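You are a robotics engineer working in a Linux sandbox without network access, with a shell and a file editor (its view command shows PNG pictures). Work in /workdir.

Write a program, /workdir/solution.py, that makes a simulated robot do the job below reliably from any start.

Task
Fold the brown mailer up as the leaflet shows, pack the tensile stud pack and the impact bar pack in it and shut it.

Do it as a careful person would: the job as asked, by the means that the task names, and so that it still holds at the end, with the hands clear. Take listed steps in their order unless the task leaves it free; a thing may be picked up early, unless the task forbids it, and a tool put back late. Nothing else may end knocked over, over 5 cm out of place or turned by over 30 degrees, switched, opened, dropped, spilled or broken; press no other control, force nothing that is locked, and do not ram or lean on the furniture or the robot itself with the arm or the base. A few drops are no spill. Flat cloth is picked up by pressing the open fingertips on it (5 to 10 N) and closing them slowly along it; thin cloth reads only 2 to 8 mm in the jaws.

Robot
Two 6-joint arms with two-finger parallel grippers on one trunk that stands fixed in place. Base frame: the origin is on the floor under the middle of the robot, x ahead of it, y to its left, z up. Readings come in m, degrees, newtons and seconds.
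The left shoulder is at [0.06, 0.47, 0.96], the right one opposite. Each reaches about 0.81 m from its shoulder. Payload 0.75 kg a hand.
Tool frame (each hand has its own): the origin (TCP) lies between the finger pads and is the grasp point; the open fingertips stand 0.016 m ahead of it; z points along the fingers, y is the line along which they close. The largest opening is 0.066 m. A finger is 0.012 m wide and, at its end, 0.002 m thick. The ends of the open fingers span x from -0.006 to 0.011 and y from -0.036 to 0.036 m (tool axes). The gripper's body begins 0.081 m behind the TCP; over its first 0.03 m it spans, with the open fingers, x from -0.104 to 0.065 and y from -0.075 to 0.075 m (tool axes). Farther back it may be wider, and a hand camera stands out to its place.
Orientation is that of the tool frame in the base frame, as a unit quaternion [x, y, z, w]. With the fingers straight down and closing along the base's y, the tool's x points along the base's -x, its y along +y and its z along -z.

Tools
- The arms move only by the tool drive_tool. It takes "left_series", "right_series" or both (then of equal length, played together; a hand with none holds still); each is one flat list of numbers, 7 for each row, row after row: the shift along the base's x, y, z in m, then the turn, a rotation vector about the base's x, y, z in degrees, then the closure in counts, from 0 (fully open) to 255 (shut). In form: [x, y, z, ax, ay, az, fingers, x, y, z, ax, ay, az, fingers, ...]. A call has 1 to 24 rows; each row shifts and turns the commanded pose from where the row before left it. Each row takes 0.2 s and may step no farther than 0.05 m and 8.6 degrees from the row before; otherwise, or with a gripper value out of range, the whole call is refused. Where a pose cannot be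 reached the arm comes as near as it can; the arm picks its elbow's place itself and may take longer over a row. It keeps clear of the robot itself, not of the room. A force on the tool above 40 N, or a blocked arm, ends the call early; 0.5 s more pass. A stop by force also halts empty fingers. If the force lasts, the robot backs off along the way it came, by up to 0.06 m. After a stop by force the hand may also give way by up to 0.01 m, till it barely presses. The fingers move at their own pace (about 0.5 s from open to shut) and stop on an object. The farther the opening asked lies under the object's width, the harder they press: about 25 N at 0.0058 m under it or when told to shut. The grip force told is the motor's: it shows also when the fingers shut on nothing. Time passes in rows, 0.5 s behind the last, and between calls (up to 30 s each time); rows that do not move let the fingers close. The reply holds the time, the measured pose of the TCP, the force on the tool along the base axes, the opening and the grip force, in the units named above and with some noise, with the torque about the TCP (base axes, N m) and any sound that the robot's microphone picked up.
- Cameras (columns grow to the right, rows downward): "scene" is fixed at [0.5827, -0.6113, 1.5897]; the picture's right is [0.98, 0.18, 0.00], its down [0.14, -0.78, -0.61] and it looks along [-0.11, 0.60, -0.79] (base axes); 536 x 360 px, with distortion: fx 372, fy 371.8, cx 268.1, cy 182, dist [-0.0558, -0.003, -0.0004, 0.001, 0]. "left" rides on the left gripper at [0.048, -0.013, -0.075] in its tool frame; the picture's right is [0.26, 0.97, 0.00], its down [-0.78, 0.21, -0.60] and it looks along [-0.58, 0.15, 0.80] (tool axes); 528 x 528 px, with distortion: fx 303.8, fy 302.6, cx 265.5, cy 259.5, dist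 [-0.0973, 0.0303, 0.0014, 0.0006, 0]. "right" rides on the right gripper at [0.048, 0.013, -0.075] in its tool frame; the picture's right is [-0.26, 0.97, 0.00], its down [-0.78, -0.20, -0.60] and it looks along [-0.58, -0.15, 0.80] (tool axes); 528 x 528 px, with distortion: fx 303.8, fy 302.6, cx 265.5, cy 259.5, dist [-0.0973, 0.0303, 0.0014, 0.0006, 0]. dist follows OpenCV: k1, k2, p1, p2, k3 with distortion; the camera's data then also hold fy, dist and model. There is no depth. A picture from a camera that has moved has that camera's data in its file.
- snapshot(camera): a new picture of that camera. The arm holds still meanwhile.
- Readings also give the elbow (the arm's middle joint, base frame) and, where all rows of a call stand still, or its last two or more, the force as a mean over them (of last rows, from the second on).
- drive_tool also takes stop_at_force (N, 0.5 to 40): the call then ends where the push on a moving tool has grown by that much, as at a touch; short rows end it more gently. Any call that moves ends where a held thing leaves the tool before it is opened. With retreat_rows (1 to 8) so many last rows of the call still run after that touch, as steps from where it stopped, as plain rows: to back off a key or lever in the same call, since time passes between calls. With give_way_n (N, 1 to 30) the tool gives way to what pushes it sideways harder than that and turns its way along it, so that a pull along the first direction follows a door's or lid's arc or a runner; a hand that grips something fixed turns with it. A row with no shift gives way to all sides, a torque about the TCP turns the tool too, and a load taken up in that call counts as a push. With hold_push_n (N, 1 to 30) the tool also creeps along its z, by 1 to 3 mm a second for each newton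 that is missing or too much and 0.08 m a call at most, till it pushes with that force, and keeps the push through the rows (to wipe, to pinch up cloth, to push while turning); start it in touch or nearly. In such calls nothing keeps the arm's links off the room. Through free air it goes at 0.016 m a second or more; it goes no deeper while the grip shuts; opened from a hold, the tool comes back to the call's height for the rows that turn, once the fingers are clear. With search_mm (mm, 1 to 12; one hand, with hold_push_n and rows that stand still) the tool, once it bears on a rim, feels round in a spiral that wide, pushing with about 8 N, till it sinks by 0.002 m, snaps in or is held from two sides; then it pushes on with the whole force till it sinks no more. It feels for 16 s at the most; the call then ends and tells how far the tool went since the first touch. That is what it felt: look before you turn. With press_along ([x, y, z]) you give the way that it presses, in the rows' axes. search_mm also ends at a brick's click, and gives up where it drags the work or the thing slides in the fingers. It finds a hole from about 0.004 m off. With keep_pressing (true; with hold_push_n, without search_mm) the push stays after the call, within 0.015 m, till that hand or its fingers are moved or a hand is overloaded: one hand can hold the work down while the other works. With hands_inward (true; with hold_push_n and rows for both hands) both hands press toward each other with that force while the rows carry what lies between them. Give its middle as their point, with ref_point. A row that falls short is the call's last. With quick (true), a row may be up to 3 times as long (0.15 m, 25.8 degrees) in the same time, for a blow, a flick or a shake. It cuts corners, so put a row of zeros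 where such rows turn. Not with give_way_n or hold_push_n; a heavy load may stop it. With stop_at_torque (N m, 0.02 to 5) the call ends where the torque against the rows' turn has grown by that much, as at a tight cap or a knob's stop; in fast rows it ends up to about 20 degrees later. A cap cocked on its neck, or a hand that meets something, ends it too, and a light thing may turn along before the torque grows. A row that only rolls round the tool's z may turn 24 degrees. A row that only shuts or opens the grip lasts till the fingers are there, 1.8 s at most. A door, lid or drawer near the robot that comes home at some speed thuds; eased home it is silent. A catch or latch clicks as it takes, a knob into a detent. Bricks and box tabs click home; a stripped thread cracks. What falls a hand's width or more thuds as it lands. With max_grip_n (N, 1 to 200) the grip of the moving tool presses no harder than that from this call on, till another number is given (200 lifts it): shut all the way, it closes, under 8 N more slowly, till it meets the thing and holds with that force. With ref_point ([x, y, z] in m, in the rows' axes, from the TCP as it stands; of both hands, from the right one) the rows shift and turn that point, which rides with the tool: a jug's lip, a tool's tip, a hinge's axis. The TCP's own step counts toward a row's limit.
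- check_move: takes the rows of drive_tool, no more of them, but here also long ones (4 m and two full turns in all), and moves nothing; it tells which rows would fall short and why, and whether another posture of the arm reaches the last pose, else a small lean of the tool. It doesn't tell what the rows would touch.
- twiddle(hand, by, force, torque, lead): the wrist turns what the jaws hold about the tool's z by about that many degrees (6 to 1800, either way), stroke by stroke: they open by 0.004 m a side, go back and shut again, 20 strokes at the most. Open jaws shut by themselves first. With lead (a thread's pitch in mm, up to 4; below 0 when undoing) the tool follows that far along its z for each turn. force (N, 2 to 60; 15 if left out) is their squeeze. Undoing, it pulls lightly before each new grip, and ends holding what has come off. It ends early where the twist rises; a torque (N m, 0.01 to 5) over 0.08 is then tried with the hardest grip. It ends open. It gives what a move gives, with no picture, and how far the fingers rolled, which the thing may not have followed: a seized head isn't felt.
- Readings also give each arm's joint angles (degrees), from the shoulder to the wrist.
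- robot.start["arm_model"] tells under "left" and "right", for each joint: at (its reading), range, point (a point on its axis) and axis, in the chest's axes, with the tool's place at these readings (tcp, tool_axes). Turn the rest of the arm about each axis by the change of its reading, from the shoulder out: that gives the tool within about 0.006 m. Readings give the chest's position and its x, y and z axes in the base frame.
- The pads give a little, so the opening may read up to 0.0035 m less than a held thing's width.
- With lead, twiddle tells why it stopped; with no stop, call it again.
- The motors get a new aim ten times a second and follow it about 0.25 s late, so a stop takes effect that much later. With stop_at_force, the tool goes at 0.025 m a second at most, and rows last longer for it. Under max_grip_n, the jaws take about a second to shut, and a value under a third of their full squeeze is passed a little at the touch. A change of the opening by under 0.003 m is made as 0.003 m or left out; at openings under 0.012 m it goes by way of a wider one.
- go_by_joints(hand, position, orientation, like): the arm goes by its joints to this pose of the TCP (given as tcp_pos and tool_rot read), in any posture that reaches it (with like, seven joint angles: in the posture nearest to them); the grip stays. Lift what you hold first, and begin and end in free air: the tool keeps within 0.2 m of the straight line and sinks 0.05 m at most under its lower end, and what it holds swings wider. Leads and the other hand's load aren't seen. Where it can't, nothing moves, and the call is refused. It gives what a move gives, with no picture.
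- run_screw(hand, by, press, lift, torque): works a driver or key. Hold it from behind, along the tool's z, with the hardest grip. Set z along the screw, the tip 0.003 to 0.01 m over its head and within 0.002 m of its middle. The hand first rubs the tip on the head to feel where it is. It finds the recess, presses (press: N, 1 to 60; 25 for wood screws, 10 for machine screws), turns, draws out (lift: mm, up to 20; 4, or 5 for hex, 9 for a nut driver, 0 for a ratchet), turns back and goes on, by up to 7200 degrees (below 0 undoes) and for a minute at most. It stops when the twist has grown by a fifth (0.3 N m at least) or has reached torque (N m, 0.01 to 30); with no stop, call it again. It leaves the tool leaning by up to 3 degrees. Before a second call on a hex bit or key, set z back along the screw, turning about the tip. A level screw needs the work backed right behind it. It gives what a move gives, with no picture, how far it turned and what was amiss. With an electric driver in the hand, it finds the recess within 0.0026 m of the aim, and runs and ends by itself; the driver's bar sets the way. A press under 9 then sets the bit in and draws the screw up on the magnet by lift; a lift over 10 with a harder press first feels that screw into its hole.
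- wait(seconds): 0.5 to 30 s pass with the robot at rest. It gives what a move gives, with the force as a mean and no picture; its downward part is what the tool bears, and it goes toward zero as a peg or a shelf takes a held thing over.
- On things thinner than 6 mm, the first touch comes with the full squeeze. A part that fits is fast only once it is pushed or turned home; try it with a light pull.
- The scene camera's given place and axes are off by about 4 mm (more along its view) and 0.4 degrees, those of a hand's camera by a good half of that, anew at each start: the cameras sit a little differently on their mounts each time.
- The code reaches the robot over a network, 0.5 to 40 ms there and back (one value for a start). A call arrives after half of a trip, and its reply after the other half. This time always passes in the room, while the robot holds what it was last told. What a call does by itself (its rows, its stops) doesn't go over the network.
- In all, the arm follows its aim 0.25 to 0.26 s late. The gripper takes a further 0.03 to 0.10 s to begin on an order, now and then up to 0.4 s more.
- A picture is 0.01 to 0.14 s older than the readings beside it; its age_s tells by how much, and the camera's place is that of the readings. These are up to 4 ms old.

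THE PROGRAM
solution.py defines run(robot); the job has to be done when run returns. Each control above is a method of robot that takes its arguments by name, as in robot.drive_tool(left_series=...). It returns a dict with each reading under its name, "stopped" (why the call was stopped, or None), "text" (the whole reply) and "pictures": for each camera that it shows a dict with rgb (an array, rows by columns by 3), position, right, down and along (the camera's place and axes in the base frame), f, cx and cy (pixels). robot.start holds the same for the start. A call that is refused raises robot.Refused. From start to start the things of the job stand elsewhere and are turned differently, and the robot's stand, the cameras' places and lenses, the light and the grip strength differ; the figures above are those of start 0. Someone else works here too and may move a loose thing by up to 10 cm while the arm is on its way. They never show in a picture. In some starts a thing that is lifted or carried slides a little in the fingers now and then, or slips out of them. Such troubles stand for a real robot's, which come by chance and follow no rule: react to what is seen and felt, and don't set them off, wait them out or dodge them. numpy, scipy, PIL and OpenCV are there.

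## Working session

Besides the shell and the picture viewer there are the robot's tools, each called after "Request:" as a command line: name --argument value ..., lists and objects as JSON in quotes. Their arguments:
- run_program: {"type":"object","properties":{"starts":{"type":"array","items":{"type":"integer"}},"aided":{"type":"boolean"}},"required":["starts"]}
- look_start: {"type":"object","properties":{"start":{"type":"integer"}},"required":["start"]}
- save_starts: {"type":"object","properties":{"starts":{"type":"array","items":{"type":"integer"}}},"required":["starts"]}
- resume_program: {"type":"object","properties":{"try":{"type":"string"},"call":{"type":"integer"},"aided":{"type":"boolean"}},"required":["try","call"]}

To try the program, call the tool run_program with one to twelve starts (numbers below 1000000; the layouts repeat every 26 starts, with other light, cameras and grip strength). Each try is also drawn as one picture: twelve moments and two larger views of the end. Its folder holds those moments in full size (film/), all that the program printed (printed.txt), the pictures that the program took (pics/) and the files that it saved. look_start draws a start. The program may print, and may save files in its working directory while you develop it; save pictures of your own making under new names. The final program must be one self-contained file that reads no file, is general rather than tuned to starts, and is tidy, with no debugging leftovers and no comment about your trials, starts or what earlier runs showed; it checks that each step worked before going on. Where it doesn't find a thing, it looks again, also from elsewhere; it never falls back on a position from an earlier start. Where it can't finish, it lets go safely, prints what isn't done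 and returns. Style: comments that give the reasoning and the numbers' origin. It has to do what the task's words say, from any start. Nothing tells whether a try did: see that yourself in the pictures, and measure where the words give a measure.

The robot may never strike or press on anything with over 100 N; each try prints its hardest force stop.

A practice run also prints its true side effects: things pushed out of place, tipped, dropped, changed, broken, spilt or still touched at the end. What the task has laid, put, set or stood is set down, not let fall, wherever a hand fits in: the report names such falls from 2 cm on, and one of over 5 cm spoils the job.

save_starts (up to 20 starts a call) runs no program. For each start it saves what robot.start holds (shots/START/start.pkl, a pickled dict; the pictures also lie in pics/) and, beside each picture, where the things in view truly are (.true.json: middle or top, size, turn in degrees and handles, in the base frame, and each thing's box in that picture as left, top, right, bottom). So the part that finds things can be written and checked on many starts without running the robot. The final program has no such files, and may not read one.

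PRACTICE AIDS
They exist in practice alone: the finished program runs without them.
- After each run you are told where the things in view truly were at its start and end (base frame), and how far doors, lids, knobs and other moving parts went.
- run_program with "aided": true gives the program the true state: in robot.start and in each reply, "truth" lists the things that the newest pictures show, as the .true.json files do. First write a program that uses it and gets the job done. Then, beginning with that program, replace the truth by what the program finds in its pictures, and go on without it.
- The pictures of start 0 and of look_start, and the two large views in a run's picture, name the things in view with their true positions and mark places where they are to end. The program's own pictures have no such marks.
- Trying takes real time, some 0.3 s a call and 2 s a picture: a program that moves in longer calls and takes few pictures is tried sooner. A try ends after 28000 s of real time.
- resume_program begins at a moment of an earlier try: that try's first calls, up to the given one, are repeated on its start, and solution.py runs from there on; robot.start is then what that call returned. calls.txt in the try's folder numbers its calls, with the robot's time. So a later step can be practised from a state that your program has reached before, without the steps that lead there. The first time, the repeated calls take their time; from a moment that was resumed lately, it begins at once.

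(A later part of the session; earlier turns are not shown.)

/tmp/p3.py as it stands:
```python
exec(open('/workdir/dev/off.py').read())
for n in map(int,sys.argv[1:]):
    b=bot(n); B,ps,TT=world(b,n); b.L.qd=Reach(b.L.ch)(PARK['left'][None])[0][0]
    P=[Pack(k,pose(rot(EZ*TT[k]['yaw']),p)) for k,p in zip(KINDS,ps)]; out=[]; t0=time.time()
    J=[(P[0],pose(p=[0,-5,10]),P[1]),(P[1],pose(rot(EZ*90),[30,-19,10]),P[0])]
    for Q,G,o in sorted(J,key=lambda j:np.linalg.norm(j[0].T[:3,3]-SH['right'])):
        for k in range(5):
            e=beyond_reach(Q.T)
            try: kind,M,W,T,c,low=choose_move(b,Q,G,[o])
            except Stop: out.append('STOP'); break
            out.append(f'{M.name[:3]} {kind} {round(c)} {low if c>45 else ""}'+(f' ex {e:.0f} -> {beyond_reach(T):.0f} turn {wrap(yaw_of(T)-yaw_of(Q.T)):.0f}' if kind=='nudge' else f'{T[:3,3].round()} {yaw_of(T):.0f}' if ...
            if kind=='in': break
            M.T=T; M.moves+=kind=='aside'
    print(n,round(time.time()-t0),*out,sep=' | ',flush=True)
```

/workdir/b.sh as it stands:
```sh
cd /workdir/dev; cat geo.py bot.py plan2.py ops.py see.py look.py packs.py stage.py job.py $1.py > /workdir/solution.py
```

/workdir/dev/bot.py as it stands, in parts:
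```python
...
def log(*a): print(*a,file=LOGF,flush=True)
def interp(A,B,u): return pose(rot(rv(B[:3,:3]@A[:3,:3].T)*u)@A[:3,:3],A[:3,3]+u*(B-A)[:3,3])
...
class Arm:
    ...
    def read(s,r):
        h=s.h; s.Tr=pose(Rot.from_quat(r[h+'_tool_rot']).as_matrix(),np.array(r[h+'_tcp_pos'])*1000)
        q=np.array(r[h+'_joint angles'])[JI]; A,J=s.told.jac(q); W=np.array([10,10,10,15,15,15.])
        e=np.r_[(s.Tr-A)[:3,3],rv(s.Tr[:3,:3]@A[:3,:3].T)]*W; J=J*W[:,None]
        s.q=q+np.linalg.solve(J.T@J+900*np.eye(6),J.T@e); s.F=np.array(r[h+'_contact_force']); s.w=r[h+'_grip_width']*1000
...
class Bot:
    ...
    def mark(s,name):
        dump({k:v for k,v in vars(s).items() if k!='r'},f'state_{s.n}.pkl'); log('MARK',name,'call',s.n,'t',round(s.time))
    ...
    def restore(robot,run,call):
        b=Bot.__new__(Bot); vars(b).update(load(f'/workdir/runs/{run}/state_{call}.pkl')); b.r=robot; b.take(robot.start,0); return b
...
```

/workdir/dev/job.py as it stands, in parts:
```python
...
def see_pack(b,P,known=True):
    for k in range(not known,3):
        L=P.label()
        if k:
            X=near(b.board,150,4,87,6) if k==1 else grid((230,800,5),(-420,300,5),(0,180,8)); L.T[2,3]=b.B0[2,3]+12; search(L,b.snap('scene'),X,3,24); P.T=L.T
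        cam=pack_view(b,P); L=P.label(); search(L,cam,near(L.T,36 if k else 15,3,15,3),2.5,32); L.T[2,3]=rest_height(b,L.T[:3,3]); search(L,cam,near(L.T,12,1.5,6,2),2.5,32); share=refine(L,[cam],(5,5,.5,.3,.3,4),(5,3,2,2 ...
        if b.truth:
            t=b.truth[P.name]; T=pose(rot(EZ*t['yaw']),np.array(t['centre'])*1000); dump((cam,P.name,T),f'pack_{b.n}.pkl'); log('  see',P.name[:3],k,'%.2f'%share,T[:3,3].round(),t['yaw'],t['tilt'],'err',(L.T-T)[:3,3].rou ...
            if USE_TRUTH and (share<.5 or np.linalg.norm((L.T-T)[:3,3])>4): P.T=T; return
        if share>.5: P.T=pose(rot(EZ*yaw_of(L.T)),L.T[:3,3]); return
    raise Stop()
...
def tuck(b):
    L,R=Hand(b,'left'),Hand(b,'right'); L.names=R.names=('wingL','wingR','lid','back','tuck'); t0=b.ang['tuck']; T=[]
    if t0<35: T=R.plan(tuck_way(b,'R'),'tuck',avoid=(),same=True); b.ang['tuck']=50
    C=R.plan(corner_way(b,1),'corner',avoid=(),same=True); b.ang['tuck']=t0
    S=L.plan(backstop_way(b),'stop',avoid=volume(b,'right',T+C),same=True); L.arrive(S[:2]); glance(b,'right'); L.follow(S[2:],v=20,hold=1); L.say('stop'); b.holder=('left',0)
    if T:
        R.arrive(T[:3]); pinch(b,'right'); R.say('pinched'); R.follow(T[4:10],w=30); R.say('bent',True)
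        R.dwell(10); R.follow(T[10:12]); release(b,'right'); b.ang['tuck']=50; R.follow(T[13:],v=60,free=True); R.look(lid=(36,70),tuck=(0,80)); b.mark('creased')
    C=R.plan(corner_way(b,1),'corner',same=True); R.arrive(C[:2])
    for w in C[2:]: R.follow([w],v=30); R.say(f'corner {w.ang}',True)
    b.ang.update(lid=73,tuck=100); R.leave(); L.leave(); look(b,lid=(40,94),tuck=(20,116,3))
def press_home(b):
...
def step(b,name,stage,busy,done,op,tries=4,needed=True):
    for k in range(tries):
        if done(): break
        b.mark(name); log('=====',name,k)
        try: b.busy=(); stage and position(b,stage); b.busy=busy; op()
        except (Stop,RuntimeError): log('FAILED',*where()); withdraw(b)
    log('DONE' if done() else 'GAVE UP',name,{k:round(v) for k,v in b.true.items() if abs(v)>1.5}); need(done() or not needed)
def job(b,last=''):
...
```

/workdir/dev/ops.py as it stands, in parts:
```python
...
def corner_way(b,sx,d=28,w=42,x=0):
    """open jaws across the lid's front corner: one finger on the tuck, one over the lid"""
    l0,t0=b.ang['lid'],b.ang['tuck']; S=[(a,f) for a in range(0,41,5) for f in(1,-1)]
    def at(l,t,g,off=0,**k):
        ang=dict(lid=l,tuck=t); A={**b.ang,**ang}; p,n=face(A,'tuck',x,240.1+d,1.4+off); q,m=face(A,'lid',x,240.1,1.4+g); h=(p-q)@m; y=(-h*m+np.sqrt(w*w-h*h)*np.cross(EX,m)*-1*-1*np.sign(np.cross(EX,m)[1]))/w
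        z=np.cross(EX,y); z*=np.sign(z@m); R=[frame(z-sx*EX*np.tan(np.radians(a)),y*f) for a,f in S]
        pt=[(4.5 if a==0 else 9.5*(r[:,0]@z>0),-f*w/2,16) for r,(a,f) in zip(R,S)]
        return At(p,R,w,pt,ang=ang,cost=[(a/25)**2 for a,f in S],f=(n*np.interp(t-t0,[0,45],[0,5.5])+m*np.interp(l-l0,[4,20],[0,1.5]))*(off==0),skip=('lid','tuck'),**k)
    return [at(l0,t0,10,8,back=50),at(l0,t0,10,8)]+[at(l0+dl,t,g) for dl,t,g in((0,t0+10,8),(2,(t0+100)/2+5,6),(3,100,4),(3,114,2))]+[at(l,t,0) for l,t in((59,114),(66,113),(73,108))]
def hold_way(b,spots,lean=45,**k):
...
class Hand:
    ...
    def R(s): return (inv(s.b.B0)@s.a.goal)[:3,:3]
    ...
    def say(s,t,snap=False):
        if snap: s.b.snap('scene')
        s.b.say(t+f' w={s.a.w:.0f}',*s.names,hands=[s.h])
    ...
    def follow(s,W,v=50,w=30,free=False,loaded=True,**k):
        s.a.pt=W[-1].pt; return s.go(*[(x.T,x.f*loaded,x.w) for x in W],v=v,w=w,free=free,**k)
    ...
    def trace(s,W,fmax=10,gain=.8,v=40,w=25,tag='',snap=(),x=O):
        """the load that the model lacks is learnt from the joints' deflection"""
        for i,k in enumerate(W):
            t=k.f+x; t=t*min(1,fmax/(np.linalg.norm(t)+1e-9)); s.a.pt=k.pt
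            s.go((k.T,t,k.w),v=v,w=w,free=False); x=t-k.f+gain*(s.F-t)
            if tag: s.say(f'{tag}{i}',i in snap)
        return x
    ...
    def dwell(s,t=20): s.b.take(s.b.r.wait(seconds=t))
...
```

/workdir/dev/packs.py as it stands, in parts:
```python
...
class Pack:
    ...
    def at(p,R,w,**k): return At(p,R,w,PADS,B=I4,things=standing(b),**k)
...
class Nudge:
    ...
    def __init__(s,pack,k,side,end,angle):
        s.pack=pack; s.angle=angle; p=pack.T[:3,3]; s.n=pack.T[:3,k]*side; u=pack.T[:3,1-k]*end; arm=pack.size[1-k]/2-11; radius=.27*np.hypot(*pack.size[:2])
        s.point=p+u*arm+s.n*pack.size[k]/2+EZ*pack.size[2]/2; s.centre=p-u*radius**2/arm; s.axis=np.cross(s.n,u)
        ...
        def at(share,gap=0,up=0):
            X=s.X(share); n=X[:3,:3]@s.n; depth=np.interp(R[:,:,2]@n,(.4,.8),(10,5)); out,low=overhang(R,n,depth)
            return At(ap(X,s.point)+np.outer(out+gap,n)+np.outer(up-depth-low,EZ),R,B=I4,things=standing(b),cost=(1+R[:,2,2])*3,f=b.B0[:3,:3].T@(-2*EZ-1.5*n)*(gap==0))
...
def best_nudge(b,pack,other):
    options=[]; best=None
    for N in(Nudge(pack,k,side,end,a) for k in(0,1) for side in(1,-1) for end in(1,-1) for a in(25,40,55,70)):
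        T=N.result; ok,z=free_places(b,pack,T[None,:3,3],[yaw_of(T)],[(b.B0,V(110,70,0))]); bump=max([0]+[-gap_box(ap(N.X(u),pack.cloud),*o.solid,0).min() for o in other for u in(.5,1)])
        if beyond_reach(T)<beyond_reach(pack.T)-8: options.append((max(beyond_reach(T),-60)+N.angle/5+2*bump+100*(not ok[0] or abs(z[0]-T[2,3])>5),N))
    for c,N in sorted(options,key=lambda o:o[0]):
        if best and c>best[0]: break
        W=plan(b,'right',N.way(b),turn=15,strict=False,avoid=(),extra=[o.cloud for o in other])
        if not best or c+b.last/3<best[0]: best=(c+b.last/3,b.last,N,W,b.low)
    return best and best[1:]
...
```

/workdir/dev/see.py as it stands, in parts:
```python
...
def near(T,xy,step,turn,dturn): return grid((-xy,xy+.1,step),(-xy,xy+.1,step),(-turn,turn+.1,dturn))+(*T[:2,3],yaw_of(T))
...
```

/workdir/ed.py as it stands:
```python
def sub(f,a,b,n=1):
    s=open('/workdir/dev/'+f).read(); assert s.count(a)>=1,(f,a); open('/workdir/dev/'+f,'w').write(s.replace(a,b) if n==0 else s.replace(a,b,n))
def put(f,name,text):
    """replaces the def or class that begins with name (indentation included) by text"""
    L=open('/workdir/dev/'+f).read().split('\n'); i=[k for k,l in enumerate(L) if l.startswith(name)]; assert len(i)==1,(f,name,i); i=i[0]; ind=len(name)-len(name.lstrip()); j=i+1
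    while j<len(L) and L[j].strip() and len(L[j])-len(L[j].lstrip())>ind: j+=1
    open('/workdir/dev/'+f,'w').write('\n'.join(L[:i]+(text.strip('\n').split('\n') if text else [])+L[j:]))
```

```bash
cd /workdir; cat lg.sh; sh lg.sh "" 230
```

```text
# sh lg.sh [dir] : compact log
d=${1:-$(ls -d /workdir/runs/* | tail -1)}; sed 's/ raw [0-9]* [0-9]*//; s/  */ /g; s/\[ /[/g; s/\. / /g; s/\.\]/]/g; s/ w=[0-9]* [lr] tip//' $d/log.txt | cut -c1-${2:-150}
DONE ready ten {'fearL': 90, 'front': 89, 'outerL': 90, 'topL': 81, 'innerL': 98, 'bearL': 90, 'fearR': 90, 'back': 89, 'outerR': 90, 'topR': 80, 'bearR': 90, 'lid': -21, 'innerR': 99}
DONE ready imp {'fearL': 90, 'front': 89, 'outerL': 90, 'topL': 81, 'innerL': 98, 'bearL': 90, 'fearR': 90, 'back': 89, 'outerR': 90, 'topR': 80, 'bearR': 90, 'lid': -21, 'innerR': 99}
DONE loosen {'fearL': 90, 'front': 89, 'outerL': 90, 'topL': 81, 'innerL': 98, 'bearL': 90, 'fearR': 90, 'back': 89, 'outerR': 90, 'topR': 80, 'bearR': 90, 'lid': -21, 'innerR': 99}
DONE back {'fearL': 90, 'front': 89, 'outerL': 90, 'topL': 81, 'innerL': 98, 'bearL': 90, 'fearR': 90, 'back': 89, 'outerR': 90, 'topR': 80, 'bearR': 90, 'lid': -21, 'innerR': 99}
DONE front {'fearL': 90, 'front': 89, 'outerL': 90, 'topL': 81, 'innerL': 98, 'bearL': 90, 'fearR': 90, 'back': 89, 'outerR': 90, 'topR': 80, 'bearR': 90, 'lid': -21, 'innerR': 99}
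DONE earsR {'fearL': 90, 'front': 89, 'outerL': 90, 'topL': 81, 'innerL': 98, 'bearL': 90, 'fearR': 90, 'back': 89, 'outerR': 90, 'topR': 80, 'bearR': 90, 'lid': -21, 'innerR': 99}
DONE earsL {'fearL': 90, 'front': 89, 'outerL': 90, 'topL': 81, 'innerL': 98, 'bearL': 90, 'fearR': 90, 'back': 89, 'outerR': 90, 'topR': 80, 'bearR': 90, 'lid': -21, 'innerR': 99}
DONE sideR {'fearL': 90, 'front': 89, 'outerL': 90, 'topL': 81, 'innerL': 98, 'bearL': 90, 'fearR': 90, 'back': 89, 'outerR': 90, 'topR': 80, 'bearR': 90, 'lid': -21, 'innerR': 99}
DONE sideL {'fearL': 90, 'front': 89, 'outerL': 90, 'topL': 81, 'innerL': 98, 'bearL': 90, 'fearR': 90, 'back': 89, 'outerR': 90, 'topR': 80, 'bearR': 90, 'lid': -21, 'innerR': 99}
DONE ten {'fearL': 90, 'front': 89, 'outerL': 90, 'topL': 81, 'innerL': 98, 'bearL': 90, 'fearR': 90, 'back': 89, 'outerR': 90, 'topR': 80, 'bearR': 90, 'lid': -21, 'innerR': 99}
MARK imp call 652 t 1315
===== imp 0
 see imp 0 0.93 [640 -70 756] 135.0 0 err [0.4 -0.4 0.5] 0.6 in box [143 250 15] 40
move nudge impact bar pack 141 {'reach': 16, 'limit': 0, 'wrist': 1} [601 -64 756] -154
659 above [169.9 291.8 33.3] err [-0.6 -0.2 -0.6] P [2.4 -4.5 -1.6] box [0 1 -0] -85.0 0
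660 on [160.1 285.4 16.8] err [-7.4 -4.1 -1.1] P [-0.1 -0.5 -2.8] box [0 1 -0] -85.0 0
661 nudged [105.9 254.6 19.4] err [1.1 0.6 -2.2] P [0.5 -1.7 -1.5] box [0 1 -0] -85.0 0
 see imp 0 0.26 [595 -34 756] 162.0 0 err [1.5 -5.5 0.5] 30.6 in box [104 209 15] 67
move nudge impact bar pack 127 {'reach': 14, 'limit': 0, 'wrist': 7, 'body': 1} [598 -54 756] -143
travel right {'limit': 6, 'body': 8}
667 above [50 211 37.2] err [0.6 0.1 0.9] P [-0.7 0.6 -2.9] box [0 1 -0] -85.0 0
668 on [55.5 209.1 17.8] err [0.4 0.6 -1.9] P [-3.9 5.8 -6.7] box [0 1 -0] -85.0 0
669 nudged [100.4 174.3 18.7] err [6.4 5.4 1.5] P [-2 2.8 -2.3] box [0 1 -0] -85.0 0
 see imp 0 0.67 [587 -70 756] -165.0 0 err [0.6 -0.7 0.4] -0.5 in box [139 198 15] -80
move nudge impact bar pack 12 {} [583 -62 756] -140
675 above [168.7 224.5 31 ] err [0.2 0.1 -0.8] P [-0.1 0 0.1] box [0 1 -0] -85.0 0
676 on [159.9 220.6 13.1] err [-4.6 -3.1 -2.8] P [-1.4 1.6 -0.1] box [0 1 -0] -85.0 0
677 nudged [145.9 229.5 13.6] err [-2.8 -3 -1.8] P [0.1 -1.8 -0.7] box [0 1 -0] -85.0 0
 see imp 0 0.75 [583 -56 756] -155.0 0 err [1.3 -0.1 0.4] -0.1 in box [124 195 15] -70
move aside impact bar pack 74 {'reach': 9, 'limit': 3, 'finger': 1, 'body': 2} [580 -180 756] 160
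travel right {'body': 1}
 held 0.97 70 66 [-1.2 -0.2 -1.5] [0.1 -0.6 0.2] ('true', array([-0.1, 0.4, 1.1]), 0)
691 grip [125.2 193.4 16.3] err [0.5 -2.6 0.3] P [0.9 -1.2 1.2] box [0 1 -0] -85.0 0
 off aim right 7.5 0.8
 held 1.00 64 49 [-0.5 1.7 -1.4] [-0 0.7 0.1] ('true', array([-1.5, -0.6, 2.1]), 1)
696 over [246.8 182 39.6] err [-0.8 -0.3 0.5] P [-0.3 1 -0.3] box [0 1 -0] -85.0 0
 held 1.00 64 49 [0.1 -0 -0.1] [-0.1 -0.1 -0 ] ('true', array([-1.4, 0.5, 1.7]), 8)
699 down [247.9 185.1 18.8] err [0.2 2.9 4.2] P [0 -0.4 -3.1] box [0 1 -0] -85.0 0
 see imp 0 0.82 [584 -180 756] 160.0 0 err [0.8 0.5 0.3] 0.2 in box [248 185 15] 65
move in impact bar pack 9 {'body': 15} [361 19 751] 5
 held 1.00 72 66 [0.5 0 -2.4] [-1.4 -1.1 -0.4] ('true', array([-1.3, -0.5, 2.1]), 0)
712 grip [246.1 191.1 15.7] err [-1.5 3.5 -0.2] P [-0 -0 -1.5] box [0 1 -0] -85.0 0
 held 1.00 66 49 [1.6 1.4 -1.8] [0 -0.5 -0.1] ('true', array([-0.2, -0.3, 2.5]), 0)
718 over [28.5 -18.2 86 ] err [-1.5 0.8 1 ] P [1.8 -1.3 1 ] box [0 1 -0] -85.0 0
 held 1.00 66 49 [-0.1 0 -0.2] [0.4 0.2 0 ] ('true', array([0.2, 0.1, 2.4]), 7)
721 down [29.4 -18.1 14.1] err [-0.6 0.9 4.6] P [-0.3 0.2 -2.2] box [0 1 -0] -85.0 0
 off aim right 6.2 0.5
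 see imp 0 0.88 [360 20 751] -175.0 0 err [-0 -0.7 0.1] -0.2 in box [29 -21 10] -90
DONE imp {'fearL': 90, 'front': 89, 'outerL': 90, 'topL': 81, 'innerL': 98, 'bearL': 90, 'fearR': 90, 'back': 89, 'outerR': 90, 'topR': 80, 'bearR': 90, 'lid': -21, 'innerR': 99}
MARK wings call 727 t 1445
===== wings 0
733 look 0.82 429 err [-0.5 -0.4] -0.1 {}
plan wing left 4 {}
plan wing right 1 {}
737 glance 0.82 262 321 [-0.2 0.3] 0.3
739 pinched [-114.4 90.9 133.7] err [0.6 -2 -2.5] P [-0.5 -0.2 -0.1] box [0 -1 -0] -85.0 0 wingL=1.0 wingR=-0.0 lid=-21.1 back=89.5 tuck=0.2
741 up [-115 67.6 140.6] err [-0 1.8 -1.4] P [4 3.3 -5.7] box [-1 1 1] -85.0 0 wingL=0.7 wingR=-0.0 lid=-5.4 back=90.6 tuck=0.2
747 pinched [120.3 65 140.8] err [0.3 -1.2 0.8] P [-0.3 0.7 0.7] box [-1 1 1] -86.0 0 wingL=1.0 wingR=-0.3 lid=-4.5 back=90.7? tuck=0.2
753 L free [-128.1 -45.5 175.3] err [3.2 0.6 1.1] P [1 1.2 -3.4] box [-0 1 -0] -84.0 0 wingL=87.5 wingR=91.3 lid=44.6 back=91.3 tuck=0.2
plan lid left 2 {}
760 R free [131.2 -48 171.1] err [0 0.1 2 ] P [1.6 -1.4 -1.5] box [-0 1 -0] -84.0 0 wingL=87.5 wingR=87.5 lid=44.7 back=91.3 tuck=0.2
763 held [-8.3 -8.5 89.6] err [1.7 -2.8 -1.1] P [0.4 0.2 -2.9] box [-0 1 -0] -84.0 0 wingL=88.3 wingR=88.3 lid=67.1 back=91.3 tuck=0.2
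771 look 0.77 382 err [-0.4 0.2] 0.0 {'lid': (51, 1), 'tuck': (0, 2), 'wingL': (88, -1), 'wingR': (88, -1)}
DONE wings {'fearL': 90, 'front': 90, 'outerL': 90, 'topL': 81, 'innerL': 98, 'bearL': 90, 'fearR': 90, 'back': 91, 'outerR': 90, 'topR': 80, 'bearR': 90, 'wingL': 88, 'lid': 51, 'innerR': 99, 'wingR': 88}
MARK tuck call 771 t 1556
===== tuck 0
plan tuck right 7 {'finger': 4}
plan corner right 5 {}
plan stop left 0 {}
778 glance 0.93 294 316 [-0.2 0.6] -0.2
779 stop [-5.9 71.2 40.6] err [-0.9 0 0.6] P [-0.6 -0.7 0.3] box [0 -0 -0] -84.0 0 wingL=87.9 wingR=87.9 lid=51.4 back=91.3 tuck=0.2
786 pinched [68.1 -59.2 150.1] err [1.1 0.4 -0.1] P [-3.4 1.8 -2.5] box [0 -0 -0] -84.0 0 wingL=87.8 wingR=87.8 lid=51.0 back=91.3 tuck=0.9
788 bent [65.8 -53.4 104.7] err [-1.2 -0.6 -1.5] P [-0.1 0.4 0.8] box [-2 1 -0] -84.0 0 wingL=87.9 wingR=87.9 lid=52.4 back=91.3 tuck=88.3
796 look 0.97 323 err [0.5 0.6] -0.2 {'lid': (50, 0), 'tuck': (52, 0)}
MARK creased call 796 t 1604
plan corner right 5 {}
 off aim right 6.8 1.5
804 corner {'lid': 50.2, 'tuck': 62.3} [-2 -59.5 125.3] err [-2 -0.2 1.6] P [-0.5 1.1 -2.7] box [-1 -1 -0] -84.0 0 wingL=87.8 wingR=87.8 lid=50.5 back=91.2 tuck=56.9
806 corner {'lid': 52.2, 'tuck': 81.15} [-2.1 -56.2 113.4] err [-2.1 0.4 1.7] P [0.7 2.2 -3.2] box [-1 -1 -0] -84.0 0 wingL=87.9 wingR=87.9 lid=52.0 back=91.2 tuck=77.6
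808 corner {'lid': 53.2, 'tuck': 100} [-2.1 -47.8 105.5] err [-2.1 2.4 1.5] P [3.4 2.5 -2.2] box [-1 -1 -0] -84.0 0 wingL=87.9 wingR=87.9 lid=52.4 back=91.2 tuck=101.8
810 corner {'lid': 53.2, 'tuck': 114} [-2.2 -41.4 103 ] err [-2.2 2.5 1.5] P [4.2 2.6 2.5] box [-1 -1 -0] -84.0 0 wingL=87.9 wingR=87.9 lid=52.5 back=91.2 tuck=115.8
812 corner {'lid': 59, 'tuck': 114} [-2.1 -40.1 97.8] err [-2.1 7.5 7 ] P [-0.3 4.4 -4.9] box [-1 -1 -0] -84.0 0 wingL=87.9 wingR=87.9 lid=52.8 back=91.2 tuck=121.7
814 corner {'lid': 66, 'tuck': 113} [-0.8 -41.1 85.2] err [-0.8 10.1 7.8] P [1.3 2.3 -4.4] box [-1 -1 -0] -84.0 0 wingL=88.0 wingR=88.0 lid=56.2 back=91.2 tuck=123.4
816 corner {'lid': 73, 'tuck': 108} [-0.1 -43.5 71 ] err [-0.1 11.5 7.4] P [2.6 0.9 -3.4] box [-1 -1 -0] -84.0 0 wingL=88.2 wingR=88.2 lid=63.4 back=91.3 tuck=123.6
824 look 0.88 414 err [0.6 0.2] -0.1 {'lid': (56, 0), 'tuck': (69, -1)}
MARK tuck call 824 t 1633
===== tuck 1
plan corner right 3 {'finger': 5}
plan stop left 0 {}
831 glance 0.93 271 291 [0.4 0.3] -0.1
832 stop [-4.3 71.8 40.8] err [0.7 -0.1 0.8] P [0.3 0.3 -0.7] box [-1 -0 -0] -84.0 0 wingL=88.0 wingR=88.0 lid=55.8 back=91.3 tuck=68.9
plan corner right 3 {'finger': 5}
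836 corner {'lid': 55.8, 'tuck': 78.9} [0.7 -58.7 106 ] err [0.7 1.9 1.2] P [2.2 -1.2 2.1] box [-1 -0 -0] -84.0 0 wingL=88.0 wingR=88.0 lid=55.9 back=91.3 tuck=78.2
838 corner {'lid': 57.8, 'tuck': 89.45} [0.3 -55.5 97.8] err [0.3 2.6 0.5] P [1.9 0.6 -2.7] box [-1 -0 -0] -84.0 0 wingL=88.1 wingR=88.0 lid=57.9 back=91.3 tuck=92.6
840 corner {'lid': 58.8, 'tuck': 100} [0.4 -50.7 94.4] err [0.4 3.5 1.6] P [2.6 1.4 -4.1] box [-1 -1 -0] -84.0 0 wingL=88.1 wingR=88.1 lid=58.2 back=91.3 tuck=105.4
842 corner {'lid': 58.8, 'tuck': 114} [0.1 -43.4 93.1] err [0.1 4.3 2.2] P [3.2 3 -5.5] box [-1 -1 -0] -84.0 0 wingL=88.1 wingR=88.1 lid=58.3 back=91.3 tuck=121.4
844 corner {'lid': 59, 'tuck': 114} [0.3 -43 92.8] err [0.3 4.8 2.2] P [1.9 3.6 -5.4] box [-1 -1 -0] -84.0 0 wingL=88.1 wingR=88.1 lid=58.3 back=91.3 tuck=122.2
846 corner {'lid': 66, 'tuck': 113} [2.6 -41.7 82.7] err [2.6 9.6 5.5] P [-1.7 4.4 -5.5] box [-1 -0 -0] -84.0 0 wingL=88.1 wingR=88.1 lid=58.8 back=91.3 tuck=125.0
848 corner {'lid': 73, 'tuck': 108} [3.5 -43.2 70.7] err [3.5 12 7.3] P [3.2 -0.5 -1.4] box [-1 -1 -0] -84.0 0 wingL=88.2 wingR=88.2 lid=63.5 back=91.3 tuck=124.4
857 look 0.90 411 err [-0.1 0.3] -0.0 {'lid': (55, 1), 'tuck': (72, -2)}
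MARK tuck call 857 t 1668
===== tuck 2
plan corner right 2 {'finger': 5}
plan stop left 0 {}
861 glance 0.91 266 291 [0.3 0.5] -0.1
862 stop [-2.9 72.4 42.2] err [2.1 0.5 2.2] P [-1.6 -0.7 0.2] box [0 -0 -0] -83.0 0 wingL=88.0 wingR=88.0 lid=55.0 back=91.3 tuck=72.1
plan corner right 2 {'finger': 5}
866 corner {'lid': 55.0, 'tuck': 82.1} [0.7 -57.1 106.1] err [0.7 1.8 0.7] P [-0.1 0.5 -0.8] box [0 -0 -0] -83.0 0 wingL=88.0 wingR=88.0 lid=55.1 back=91.3 tuck=82.8
868 corner {'lid': 57.0, 'tuck': 91.05} [0.2 -54.7 100.3] err [0.2 2.3 1.8] P [0.3 1.7 -4.9] box [0 -0 -0] -83.0 0 wingL=88.0 wingR=88.0 lid=56.1 back=91.3 tuck=92.5
870 corner {'lid': 58.0, 'tuck': 100} [0.2 -50.7 97.6] err [0.2 3.1 3.2] P [2.3 1.4 -4.7] box [0 -0 -0] -83.0 0 wingL=88.0 wingR=88.0 lid=56.3 back=91.3 tuck=102.6
872 corner {'lid': 58.0, 'tuck': 114} [0.2 -43.3 95.5] err [0.2 3.9 3.1] P [-0.1 4.8 -8.1] box [0 -0 -0] -83.0 0 wingL=88.0 wingR=88.0 lid=56.4 back=91.3 tuck=118.6
874 corner {'lid': 59, 'tuck': 114} [0.1 -42.9 95.3] err [0.1 4.9 4.7] P [3 2.5 -5.3] box [0 -0 -0] -83.0 0 wingL=88.0 wingR=88.0 lid=56.4 back=91.3 tuck=119.3
876 corner {'lid': 66, 'tuck': 113} [2.6 -41.7 83.8] err [2.6 9.7 6.6] P [-0.1 2.9 -4.8] box [0 -0 -0] -83.0 0 wingL=88.0 wingR=88.0 lid=57.1 back=91.3 tuck=123.2
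878 corner {'lid': 73, 'tuck': 108} [2.7 -44.2 70.8] err [2.7 10.9 7.4] P [-0.6 1.9 -2.9] box [0 -1 -0] -83.0 0 wingL=88.2 wingR=88.2 lid=63.7 back=91.3 tuck=123.2
887 look 0.94 435 err [-0 -0] 0.3 {'lid': (55, 1), 'tuck': (72, -2)}
MARK tuck call 887 t 1701
===== tuck 3
plan corner right 2 {'finger': 5}
plan stop left 0 {}
892 glance 0.97 284 294 [0.1 0.1] -0.1
893 stop [-4.2 73.3 40.8] err [0.8 1.5 0.8] P [-0.6 -0.6 -0.9] box [0 0 -0] -82.0 0 wingL=88.0 wingR=88.0 lid=54.6 back=91.3 tuck=72.3
plan corner right 2 {'finger': 5}
900 corner {'lid': 54.6, 'tuck': 82.3} [0.9 -57.4 107 ] err [0.9 1.1 0.9] P [-0.1 0.7 -1.1] box [0 0 -0] -82.0 0 wingL=88.0 wingR=88.0 lid=54.8 back=91.3 tuck=80.8
902 corner {'lid': 56.6, 'tuck': 91.15} [0.6 -55.3 100.8] err [0.6 1.4 1.5] P [1.9 0.6 -2.8] box [0 0 -0] -82.0 0 wingL=88.0 wingR=88.0 lid=56.3 back=91.3 tuck=90.4
904 corner {'lid': 57.6, 'tuck': 100} [0.6 -50.3 97.8] err [0.6 3.2 2.6] P [-0.8 3.3 -6.1] box [0 0 -0] -82.0 0 wingL=88.0 wingR=88.0 lid=56.6 back=91.3 tuck=102.6
906 corner {'lid': 57.6, 'tuck': 114} [0.5 -42.5 95.8] err [0.5 4.5 2.6] P [0.6 4.2 -7.5] box [0 0 -0] -82.0 0 wingL=88.0 wingR=88.0 lid=56.6 back=91.3 tuck=119.5
908 corner {'lid': 59, 'tuck': 114} [0.8 -43 95 ] err [0.8 4.9 4.4] P [3.2 2 -3.4] box [0 0 -0] -82.0 0 wingL=88.0 wingR=88.0 lid=56.5 back=91.3 tuck=119.5
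910 corner {'lid': 66, 'tuck': 113} [3.3 -40.6 83.7] err [3.3 10.7 6.5] P [-1.6 3.6 -6 ] box [0 0 -0] -82.0 0 wingL=88.0 wingR=88.0 lid=57.0 back=91.3 tuck=124.1
912 corner {'lid': 73, 'tuck': 108} [3.1 -43.6 70.9] err [3.1 11.6 7.6] P [-1.1 2.3 -5.7] box [-0 -1 -0] -81.0 0 wingL=88.2 wingR=88.2 lid=63.6 back=91.3 tuck=123.9
921 look 0.89 428 err [0 0.5] 0.2 {'lid': (55, 1), 'tuck': (73, -2)}
GAVE UP tuck {'fearL': 90, 'front': 90, 'outerL': 90, 'topL': 81, 'innerL': 98, 'bearL': 90, 'fearR': 90, 'back': 91, 'outerR': 90, 'topR': 80, 'bearR': 90, 'wingL': 88, 'lid': 55, 'tuck': 73, 'innerR': 99, 'wingR': 88}
STOPPED line 1144, in main line 1136, in job line 1126, in step line 661, in need
```

```bash
cd /workdir; cat > /tmp/e.py <<'E'
exec(open('/workdir/ed.py').read())
sub('packs.py',"radius=.27*","radius=.5*"); sub('packs.py',"for a in(25,40,55,70)","for a in(12,22,32,45)"); sub('packs.py',"+N.angle/5+","+N.angle/4+")
sub('job.py',"near(L.T,36 if k else 15,3,15,3)","near(L.T,36,3,36,4)")
sub('ops.py',"(3,100,4),(3,114,2))]+[at(l,t,0) for l,t in((59,114),(66,113),(73,108))]","(3,100,4),(3,112,2))]+[at(max(l,l0+4),t,0) for l,t in((59,112),(63,112),(67,111),(70,109),(73,107),(74,105))]")
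sub('ops.py',"m*np.interp(l-l0,[4,20],[0,1.5])","m*np.interp(l-l0,[3,15],[0,3])"); sub('ops.py',"np.interp(t-t0,[0,45],[0,5.5])","np.interp(t-t0,[0,45],[0,4])")
sub('job.py',"""    for w in C[2:]: R.follow([w],v=30); R.say(f'corner {w.ang}',True)
""","""    R.trace(C[2:],v=30,tag='corner',snap=(3,6,9)); R.dwell(15); R.say('dwelt',True)
""")
sub('job.py',"        if done(): break\n        b.mark(name)","        if done(): break\n        tried=True; b.mark(name)")
sub('job.py',"    for k in range(tries):\n        if done(): break\n        tried","    tried=False\n    for k in range(tries):\n        if done(): break\n        tried")
sub('job.py',"    log('DONE' if done() else 'GAVE UP',name,{k:round(v) for k,v in b.true.items() if abs(v)>1.5});","    tried and log('DONE' if done() else 'GAVE UP',name,{k:round(v) for k,v in (b.true or b.ang).items() if k in busy or k in('front','back','lid')});")
E
python3 /tmp/e.py; cat > dev/e55.py <<'E'
def main(robot):
    b=Bot.restore(robot,'090_start25',771); job(b)
E
sh b.sh e55; head -3 runs/090_start25/calls.txt; tail -2 runs/090_start25/calls.txt | cut -c1-100; export OMP_NUM_THREADS=1; (python3 /tmp/p3.py 1 2 3 8 11 > /tmp/o1 2>&1 & python3 /tmp/p3.py 16 20 22 24 25 > /tmp/o2 2>&1; wait); cat /tmp/o1 /tmp/o2 | sed 's/\[ */[/g; s/  */ /g' | cut -c1-400
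```

```text
1 0.8 s go_by_joints
2 1.6 s go_by_joints
3 4.9 s drive_tool
920 1737.0 s snapshot
921 1737.1 s snapshot
1 | 3 | ten aside 1 [560. -180. 756.] 40 | ten in 30 | imp nudge 14 ex 38 -> -62 turn 32 | ten aside 0 [560. -180. 756.] 0 | imp aside 8 [560. -260. 746.] 160 | imp in 2 
2 | 2 | ten in 32 | imp nudge 14 ex 37 -> -59 turn 32 | imp nudge 8 ex -59 -> -71 turn 12 | imp in 29 
3 | 2 | ten aside 19 [580. -200. 746.] 20 | ten in 30 | imp nudge 72 {'limit': 0, 'wrist': 3} ex 85 -> -41 turn 45 | imp aside 3 [640. -280. 746.] 40 | imp in 8 
8 | 3 | ten in 29 | imp nudge 27 ex 44 -> -55 turn -32 | imp nudge 15 ex -55 -> -65 turn -12 | imp aside 7 [620. -340. 746.] 40 | imp in 7 
11 | 2 | imp aside 21 [580. -240. 746.] 0 | imp in 1 | ten nudge 69 {'reach': 15, 'limit': 0, 'wrist': 2} ex 92 -> -42 turn -45 | ten aside 4 [580. -160. 756.] 0 | ten in 34 
16 | 2 | ten aside 1 [520. -200. 746.] 40 | ten in 30 | imp nudge 22 ex 57 -> -65 turn 45 | imp aside 1 [560. -260. 746.] 40 | imp in 7 
20 | 2 | ten in 30 | imp nudge 9 ex 30 -> -64 turn 32 | imp in 135 {'finger': -4, 'body': 10}
22 | 1 | imp in 13 | ten nudge 70 {'limit': 2, 'wrist': 4, 'finger': 4} ex 84 -> -51 turn -45 | ten aside 15 [620. -300. 746.] 160 | ten in 30 
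24 | 2 | imp aside 6 [540. -180. 746.] 0 | imp in 3 | ten nudge 46 {'reach': 16, 'limit': 1, 'wrist': 11} ex 82 -> -52 turn 45 | ten aside 4 [600. -240. 746.] 60 | ten in 29 
25 | 3 | ten aside 25 [620. -240. 746.] 40 | ten in 29 | imp in 2015 {'reach': -76, 'limit': -12, 'finger': -13, 'body': -17}
```

Request:
resume_program --try "090_start25" --call 771 --aided true

```text
start 25: the program ran to its end; ended at 1705 s after 68 calls; force stops 0; side effects: none; picture: runs/091_start25/film.png
truly, at the start (base frame, m): brown mailer middle [0.38, 0.102, 0.741], turned -56.0 degrees; tensile stud pack middle [0.572, -0.138, 0.756], turned 135.0 degrees; brown mailer inside top [0.383, 0.104, 0.743], turned -56.0 degrees; impact bar pack middle [0.64, -0.07, 0.756], turned 135.0 degrees; brown mailer left front ear middle [0.237, 0.154, 0.741], turned to -0.0 degrees (shut 90.0, open 0.0); brown mailer front wall middle [0.304, 0.051, 0.741], turned to 0.0 degrees (shut 90.0, open 0.0); brown mailer left outer wall middle [0.309, 0.208, 0.741], turned to 0.0 degrees (shut 90.0, open 0.0); brown mailer left wall top middle [0.29, 0.236, 0.741], turned to 0.0 degrees (shut 90.0, open 0.0); brown mailer left inner wall middle [0.272, 0.262, 0.741], turned to 0.0 degrees (shut 90.0, open 0.0); brown mailer left back ear middle [0.386, 0.254, 0.741], turned to 0.0 degrees (shut 90.0, open 0.0); brown mailer right front ear middle [0.373, -0.05, 0.741], turned to -0.0 degrees (shut 90.0, open 0.0); brown mailer back wall middle [0.456, 0.153, 0.741], turned to -0.0 degrees (shut 90.0, open 0.0); brown mailer right outer wall middle [0.451, -0.004, 0.741], turned to 0.0 degrees (shut 90.0, open 0.0); brown mailer right wall top middle [0.469, -0.032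, 0.741], turned to 0.0 degrees (shut 90.0, open 0.0); brown mailer right back ear middle [0.522, 0.051, 0.741], turned to 0.0 degrees (shut 90.0, open 0.0); brown mailer left lid wing middle [0.47, 0.294, 0.741], turned to 0.0 degrees (shut 90.0, open 0.0)
truly, at the end (base frame, m): brown mailer right wall top middle [0.389, -0.042, 0.801], turned to 80.5 degrees (shut 90.0, open 0.0); brown mailer left wall top middle [0.367, 0.147, 0.801], turned to 81.0 degrees (shut 90.0, open 0.0); brown mailer right outer wall middle [0.389, -0.045, 0.771], turned to 89.6 degrees (shut 90.0, open 0.0); brown mailer right lid wing middle [0.388, -0.034, 0.776], turned to 89.0 degrees (shut 90.0, open 0.0); brown mailer right inner wall middle [0.389, -0.038, 0.773], turned to 98.7 degrees (shut 90.0, open 0.0); brown mailer left outer wall middle [0.366, 0.151, 0.771], turned to 89.6 degrees (shut 90.0, open 0.0); brown mailer left lid wing middle [0.367, 0.14, 0.776], turned to 89.0 degrees (shut 90.0, open 0.0); brown mailer left inner wall middle [0.367, 0.144, 0.773], turned to 98.3 degrees (shut 90.0, open 0.0); brown mailer lid middle [0.378, 0.053, 0.798], turned to 91.0 degrees (shut 90.0, open 0.0); brown mailer front wall middle [0.316, 0.046, 0.771], turned to 89.1 degrees (shut 90.0, open 0.0); brown mailer tuck flap middle [0.319, 0.046, 0.77], turned to 88.6 degrees (shut 90.0, open 0.0); brown mailer back wall middle [0.438, 0.06, 0.771], turned to 91.3 degrees (shut 90.0, open 0.0); dispatch board middle [0.606, -0.104, 0.744], turned 135.0 degrees; mailer leaflet middle [0.686, 0.504, 0.873], turned -39.0 degrees
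truly, parts that move: brown mailer left front ear turns from 90 (shut) to 0 (open) degrees: -0 at the start, -0 to 89.5 on the way, 89.5 at the end; brown mailer front wall turns from 90 (shut) to 0 (open) degrees: 0 at the start, 0 to 89.5 on the way, 89.1 at the end; brown mailer left outer wall turns from 90 (shut) to 0 (open) degrees: 0 at the start, 0 to 89.6 on the way, 89.6 at the end; brown mailer left wall top turns from 90 (shut) to 0 (open) degrees: 0 at the start, 0 to 81 on the way, 81 at the end; brown mailer left inner wall turns from 90 (shut) to 0 (open) degrees: 0 at the start, 0 to 98.3 on the way, 98.3 at the end; brown mailer left back ear turns from 90 (shut) to 0 (open) degrees: 0 at the start, 0 to 89.6 on the way, 89.6 at the end; brown mailer right front ear turns from 90 (shut) to 0 (open) degrees: -0 at the start, -0 to 89.5 on the way, 89.5 at the end; brown mailer back wall turns from 90 (shut) to 0 (open) degrees: -0 at the start, -0 to 91.3 on the way, 91.3 at the end
```

```bash
cd /workdir; sh lg.sh "" 200 | sed 's/wingL=[0-9.?]* wingR=[0-9.?]*//'
```

```text
MARK tuck call 771 t 1556
===== tuck 0
plan tuck right 7 {'finger': 4}
plan corner right 10 {'finger': 3}
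plan stop left 0 {}
776 glance 0.92 293 317 [-0 0.7] -0.2
777 stop [-4.2 70.8 41 ] err [0.8 -0.4 1 ] P [0.6 0.7 -0.5] box [0 -0 -0] -84.0 0  lid=51.3 back=91.3 tuck=0.2?
784 pinched [65.6 -61.6 149.2] err [-1.4 -1.9 -1 ] P [2.7 -1.1 0.1] box [0 -0 -0] -84.0 0  lid=52.1 back=91.3 tuck=0.1
786 bent [65.6 -53.7 104.5] err [-1.4 -0.8 -1.7] P [-0.4 0.6 1.3] box [-0 1 -0] -84.0 0  lid=52.0 back=91.3 tuck=88.2
794 look 0.96 319 err [0.6 0.5] 0.1 {'lid': (50, 1), 'tuck': (52, -1)}
MARK creased call 794 t 1603
plan corner right 10 {'finger': 3}
 off aim right 8.7 1.6
801 corner0 [-2.3 -59.5 126.4] err [-2.3 -0.1 2.7] P [-1.3 1.5 -3.5] box [-1 -0 -0] -84.0 0  lid=50.1 back=91.3 tuck=55.8
802 corner1 [-2.6 -56.9 111.5] err [-2.6 -0.2 -0.2] P [-1.2 3.2 -4.8] box [-1 -0 -0] -84.0 0  lid=52.9 back=91.2 tuck=78.5
803 corner2 [-2.7 -49.2 103.5] err [-2.7 1.1 -0.5] P [0 4.3 -5.8] box [-1 -0 -0] -84.0 0  lid=53.7 back=91.2 tuck=101.3
805 corner3 [-2.8 -45.8 100.9] err [-2.8 -0.9 -0.9] P [2.9 3.3 -0.7] box [-1 -0 -0] -84.0 0  lid=54.4 back=91.2 tuck=110.1
806 corner4 [-0.1 -47.4 92.3] err [-0.1 1.4 1.5] P [1.9 3.1 -3.2] box [-1 -0 -0] -84.0 0  lid=56.9 back=91.2 tuck=112.5
807 corner5 [0.2 -48.3 83.5] err [0.2 2.4 0.4] P [-1.8 4.9 -7.6] box [-1 -0 -0] -84.0 0  lid=61.3 back=91.2 tuck=114.3
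809 corner6 [0.1 -49.7 74.1] err [0.1 2.9 -1.2] P [-2.4 4.8 -8 ] box [-1 -0 -0] -84.0 0  lid=66.3 back=91.2 tuck=114.3
810 corner7 [0.1 -50.6 67.1] err [0.1 3.7 -2.3] P [-0.6 2.9 -4.9] box [-1 -0 -0] -84.0 0  lid=69.9 back=91.2 tuck=114.2
811 corner8 [0.4 -51.9 62.4] err [0.4 3.7 -1 ] P [-0.8 2.5 -4.7] box [-1 -0 1] -83.0 0  lid=72.3 back=91.3 tuck=113.2
813 corner9 [0.2 -53 60 ] err [0.2 3.7 -1.4] P [1.2 0.4 -2.4] box [-1 -0 -0] -83.0 0  lid=73.3 back=91.3 tuck=111.6
815 dwelt [0.3 -54.2 60.6] err [0.3 2.4 -0.8] P [1.5 0.5 -3.1] box [-1 -1 -0] -83.0 0  lid=73.0 back=91.3 tuck=109.6
 ODD 816 ['stopped in row 4 (right hand): the held thing left the tool; the commanded pose is now the measured one']
STOP 816 stopped in row 4 (right hand): the held thing left the tool; the commanded pose is now the measured one
 off aim left 7.6 0.8
825 look 0.95 420 err [0.3 0.3] 0.0 {'lid': (71, 1), 'tuck': (102, -4)}
DONE tuck {'front': 90, 'back': 91, 'lid': 71, 'tuck': 102}
MARK press call 825 t 1652
===== press 0
plan lid left 0 {}
839 look 0.94 392 err [-0.4 0.6] -0.2 {'lid': (91, -5)}
DONE press {'front': 89, 'back': 91, 'lid': 91}
MARK end call 839 t 1705
```

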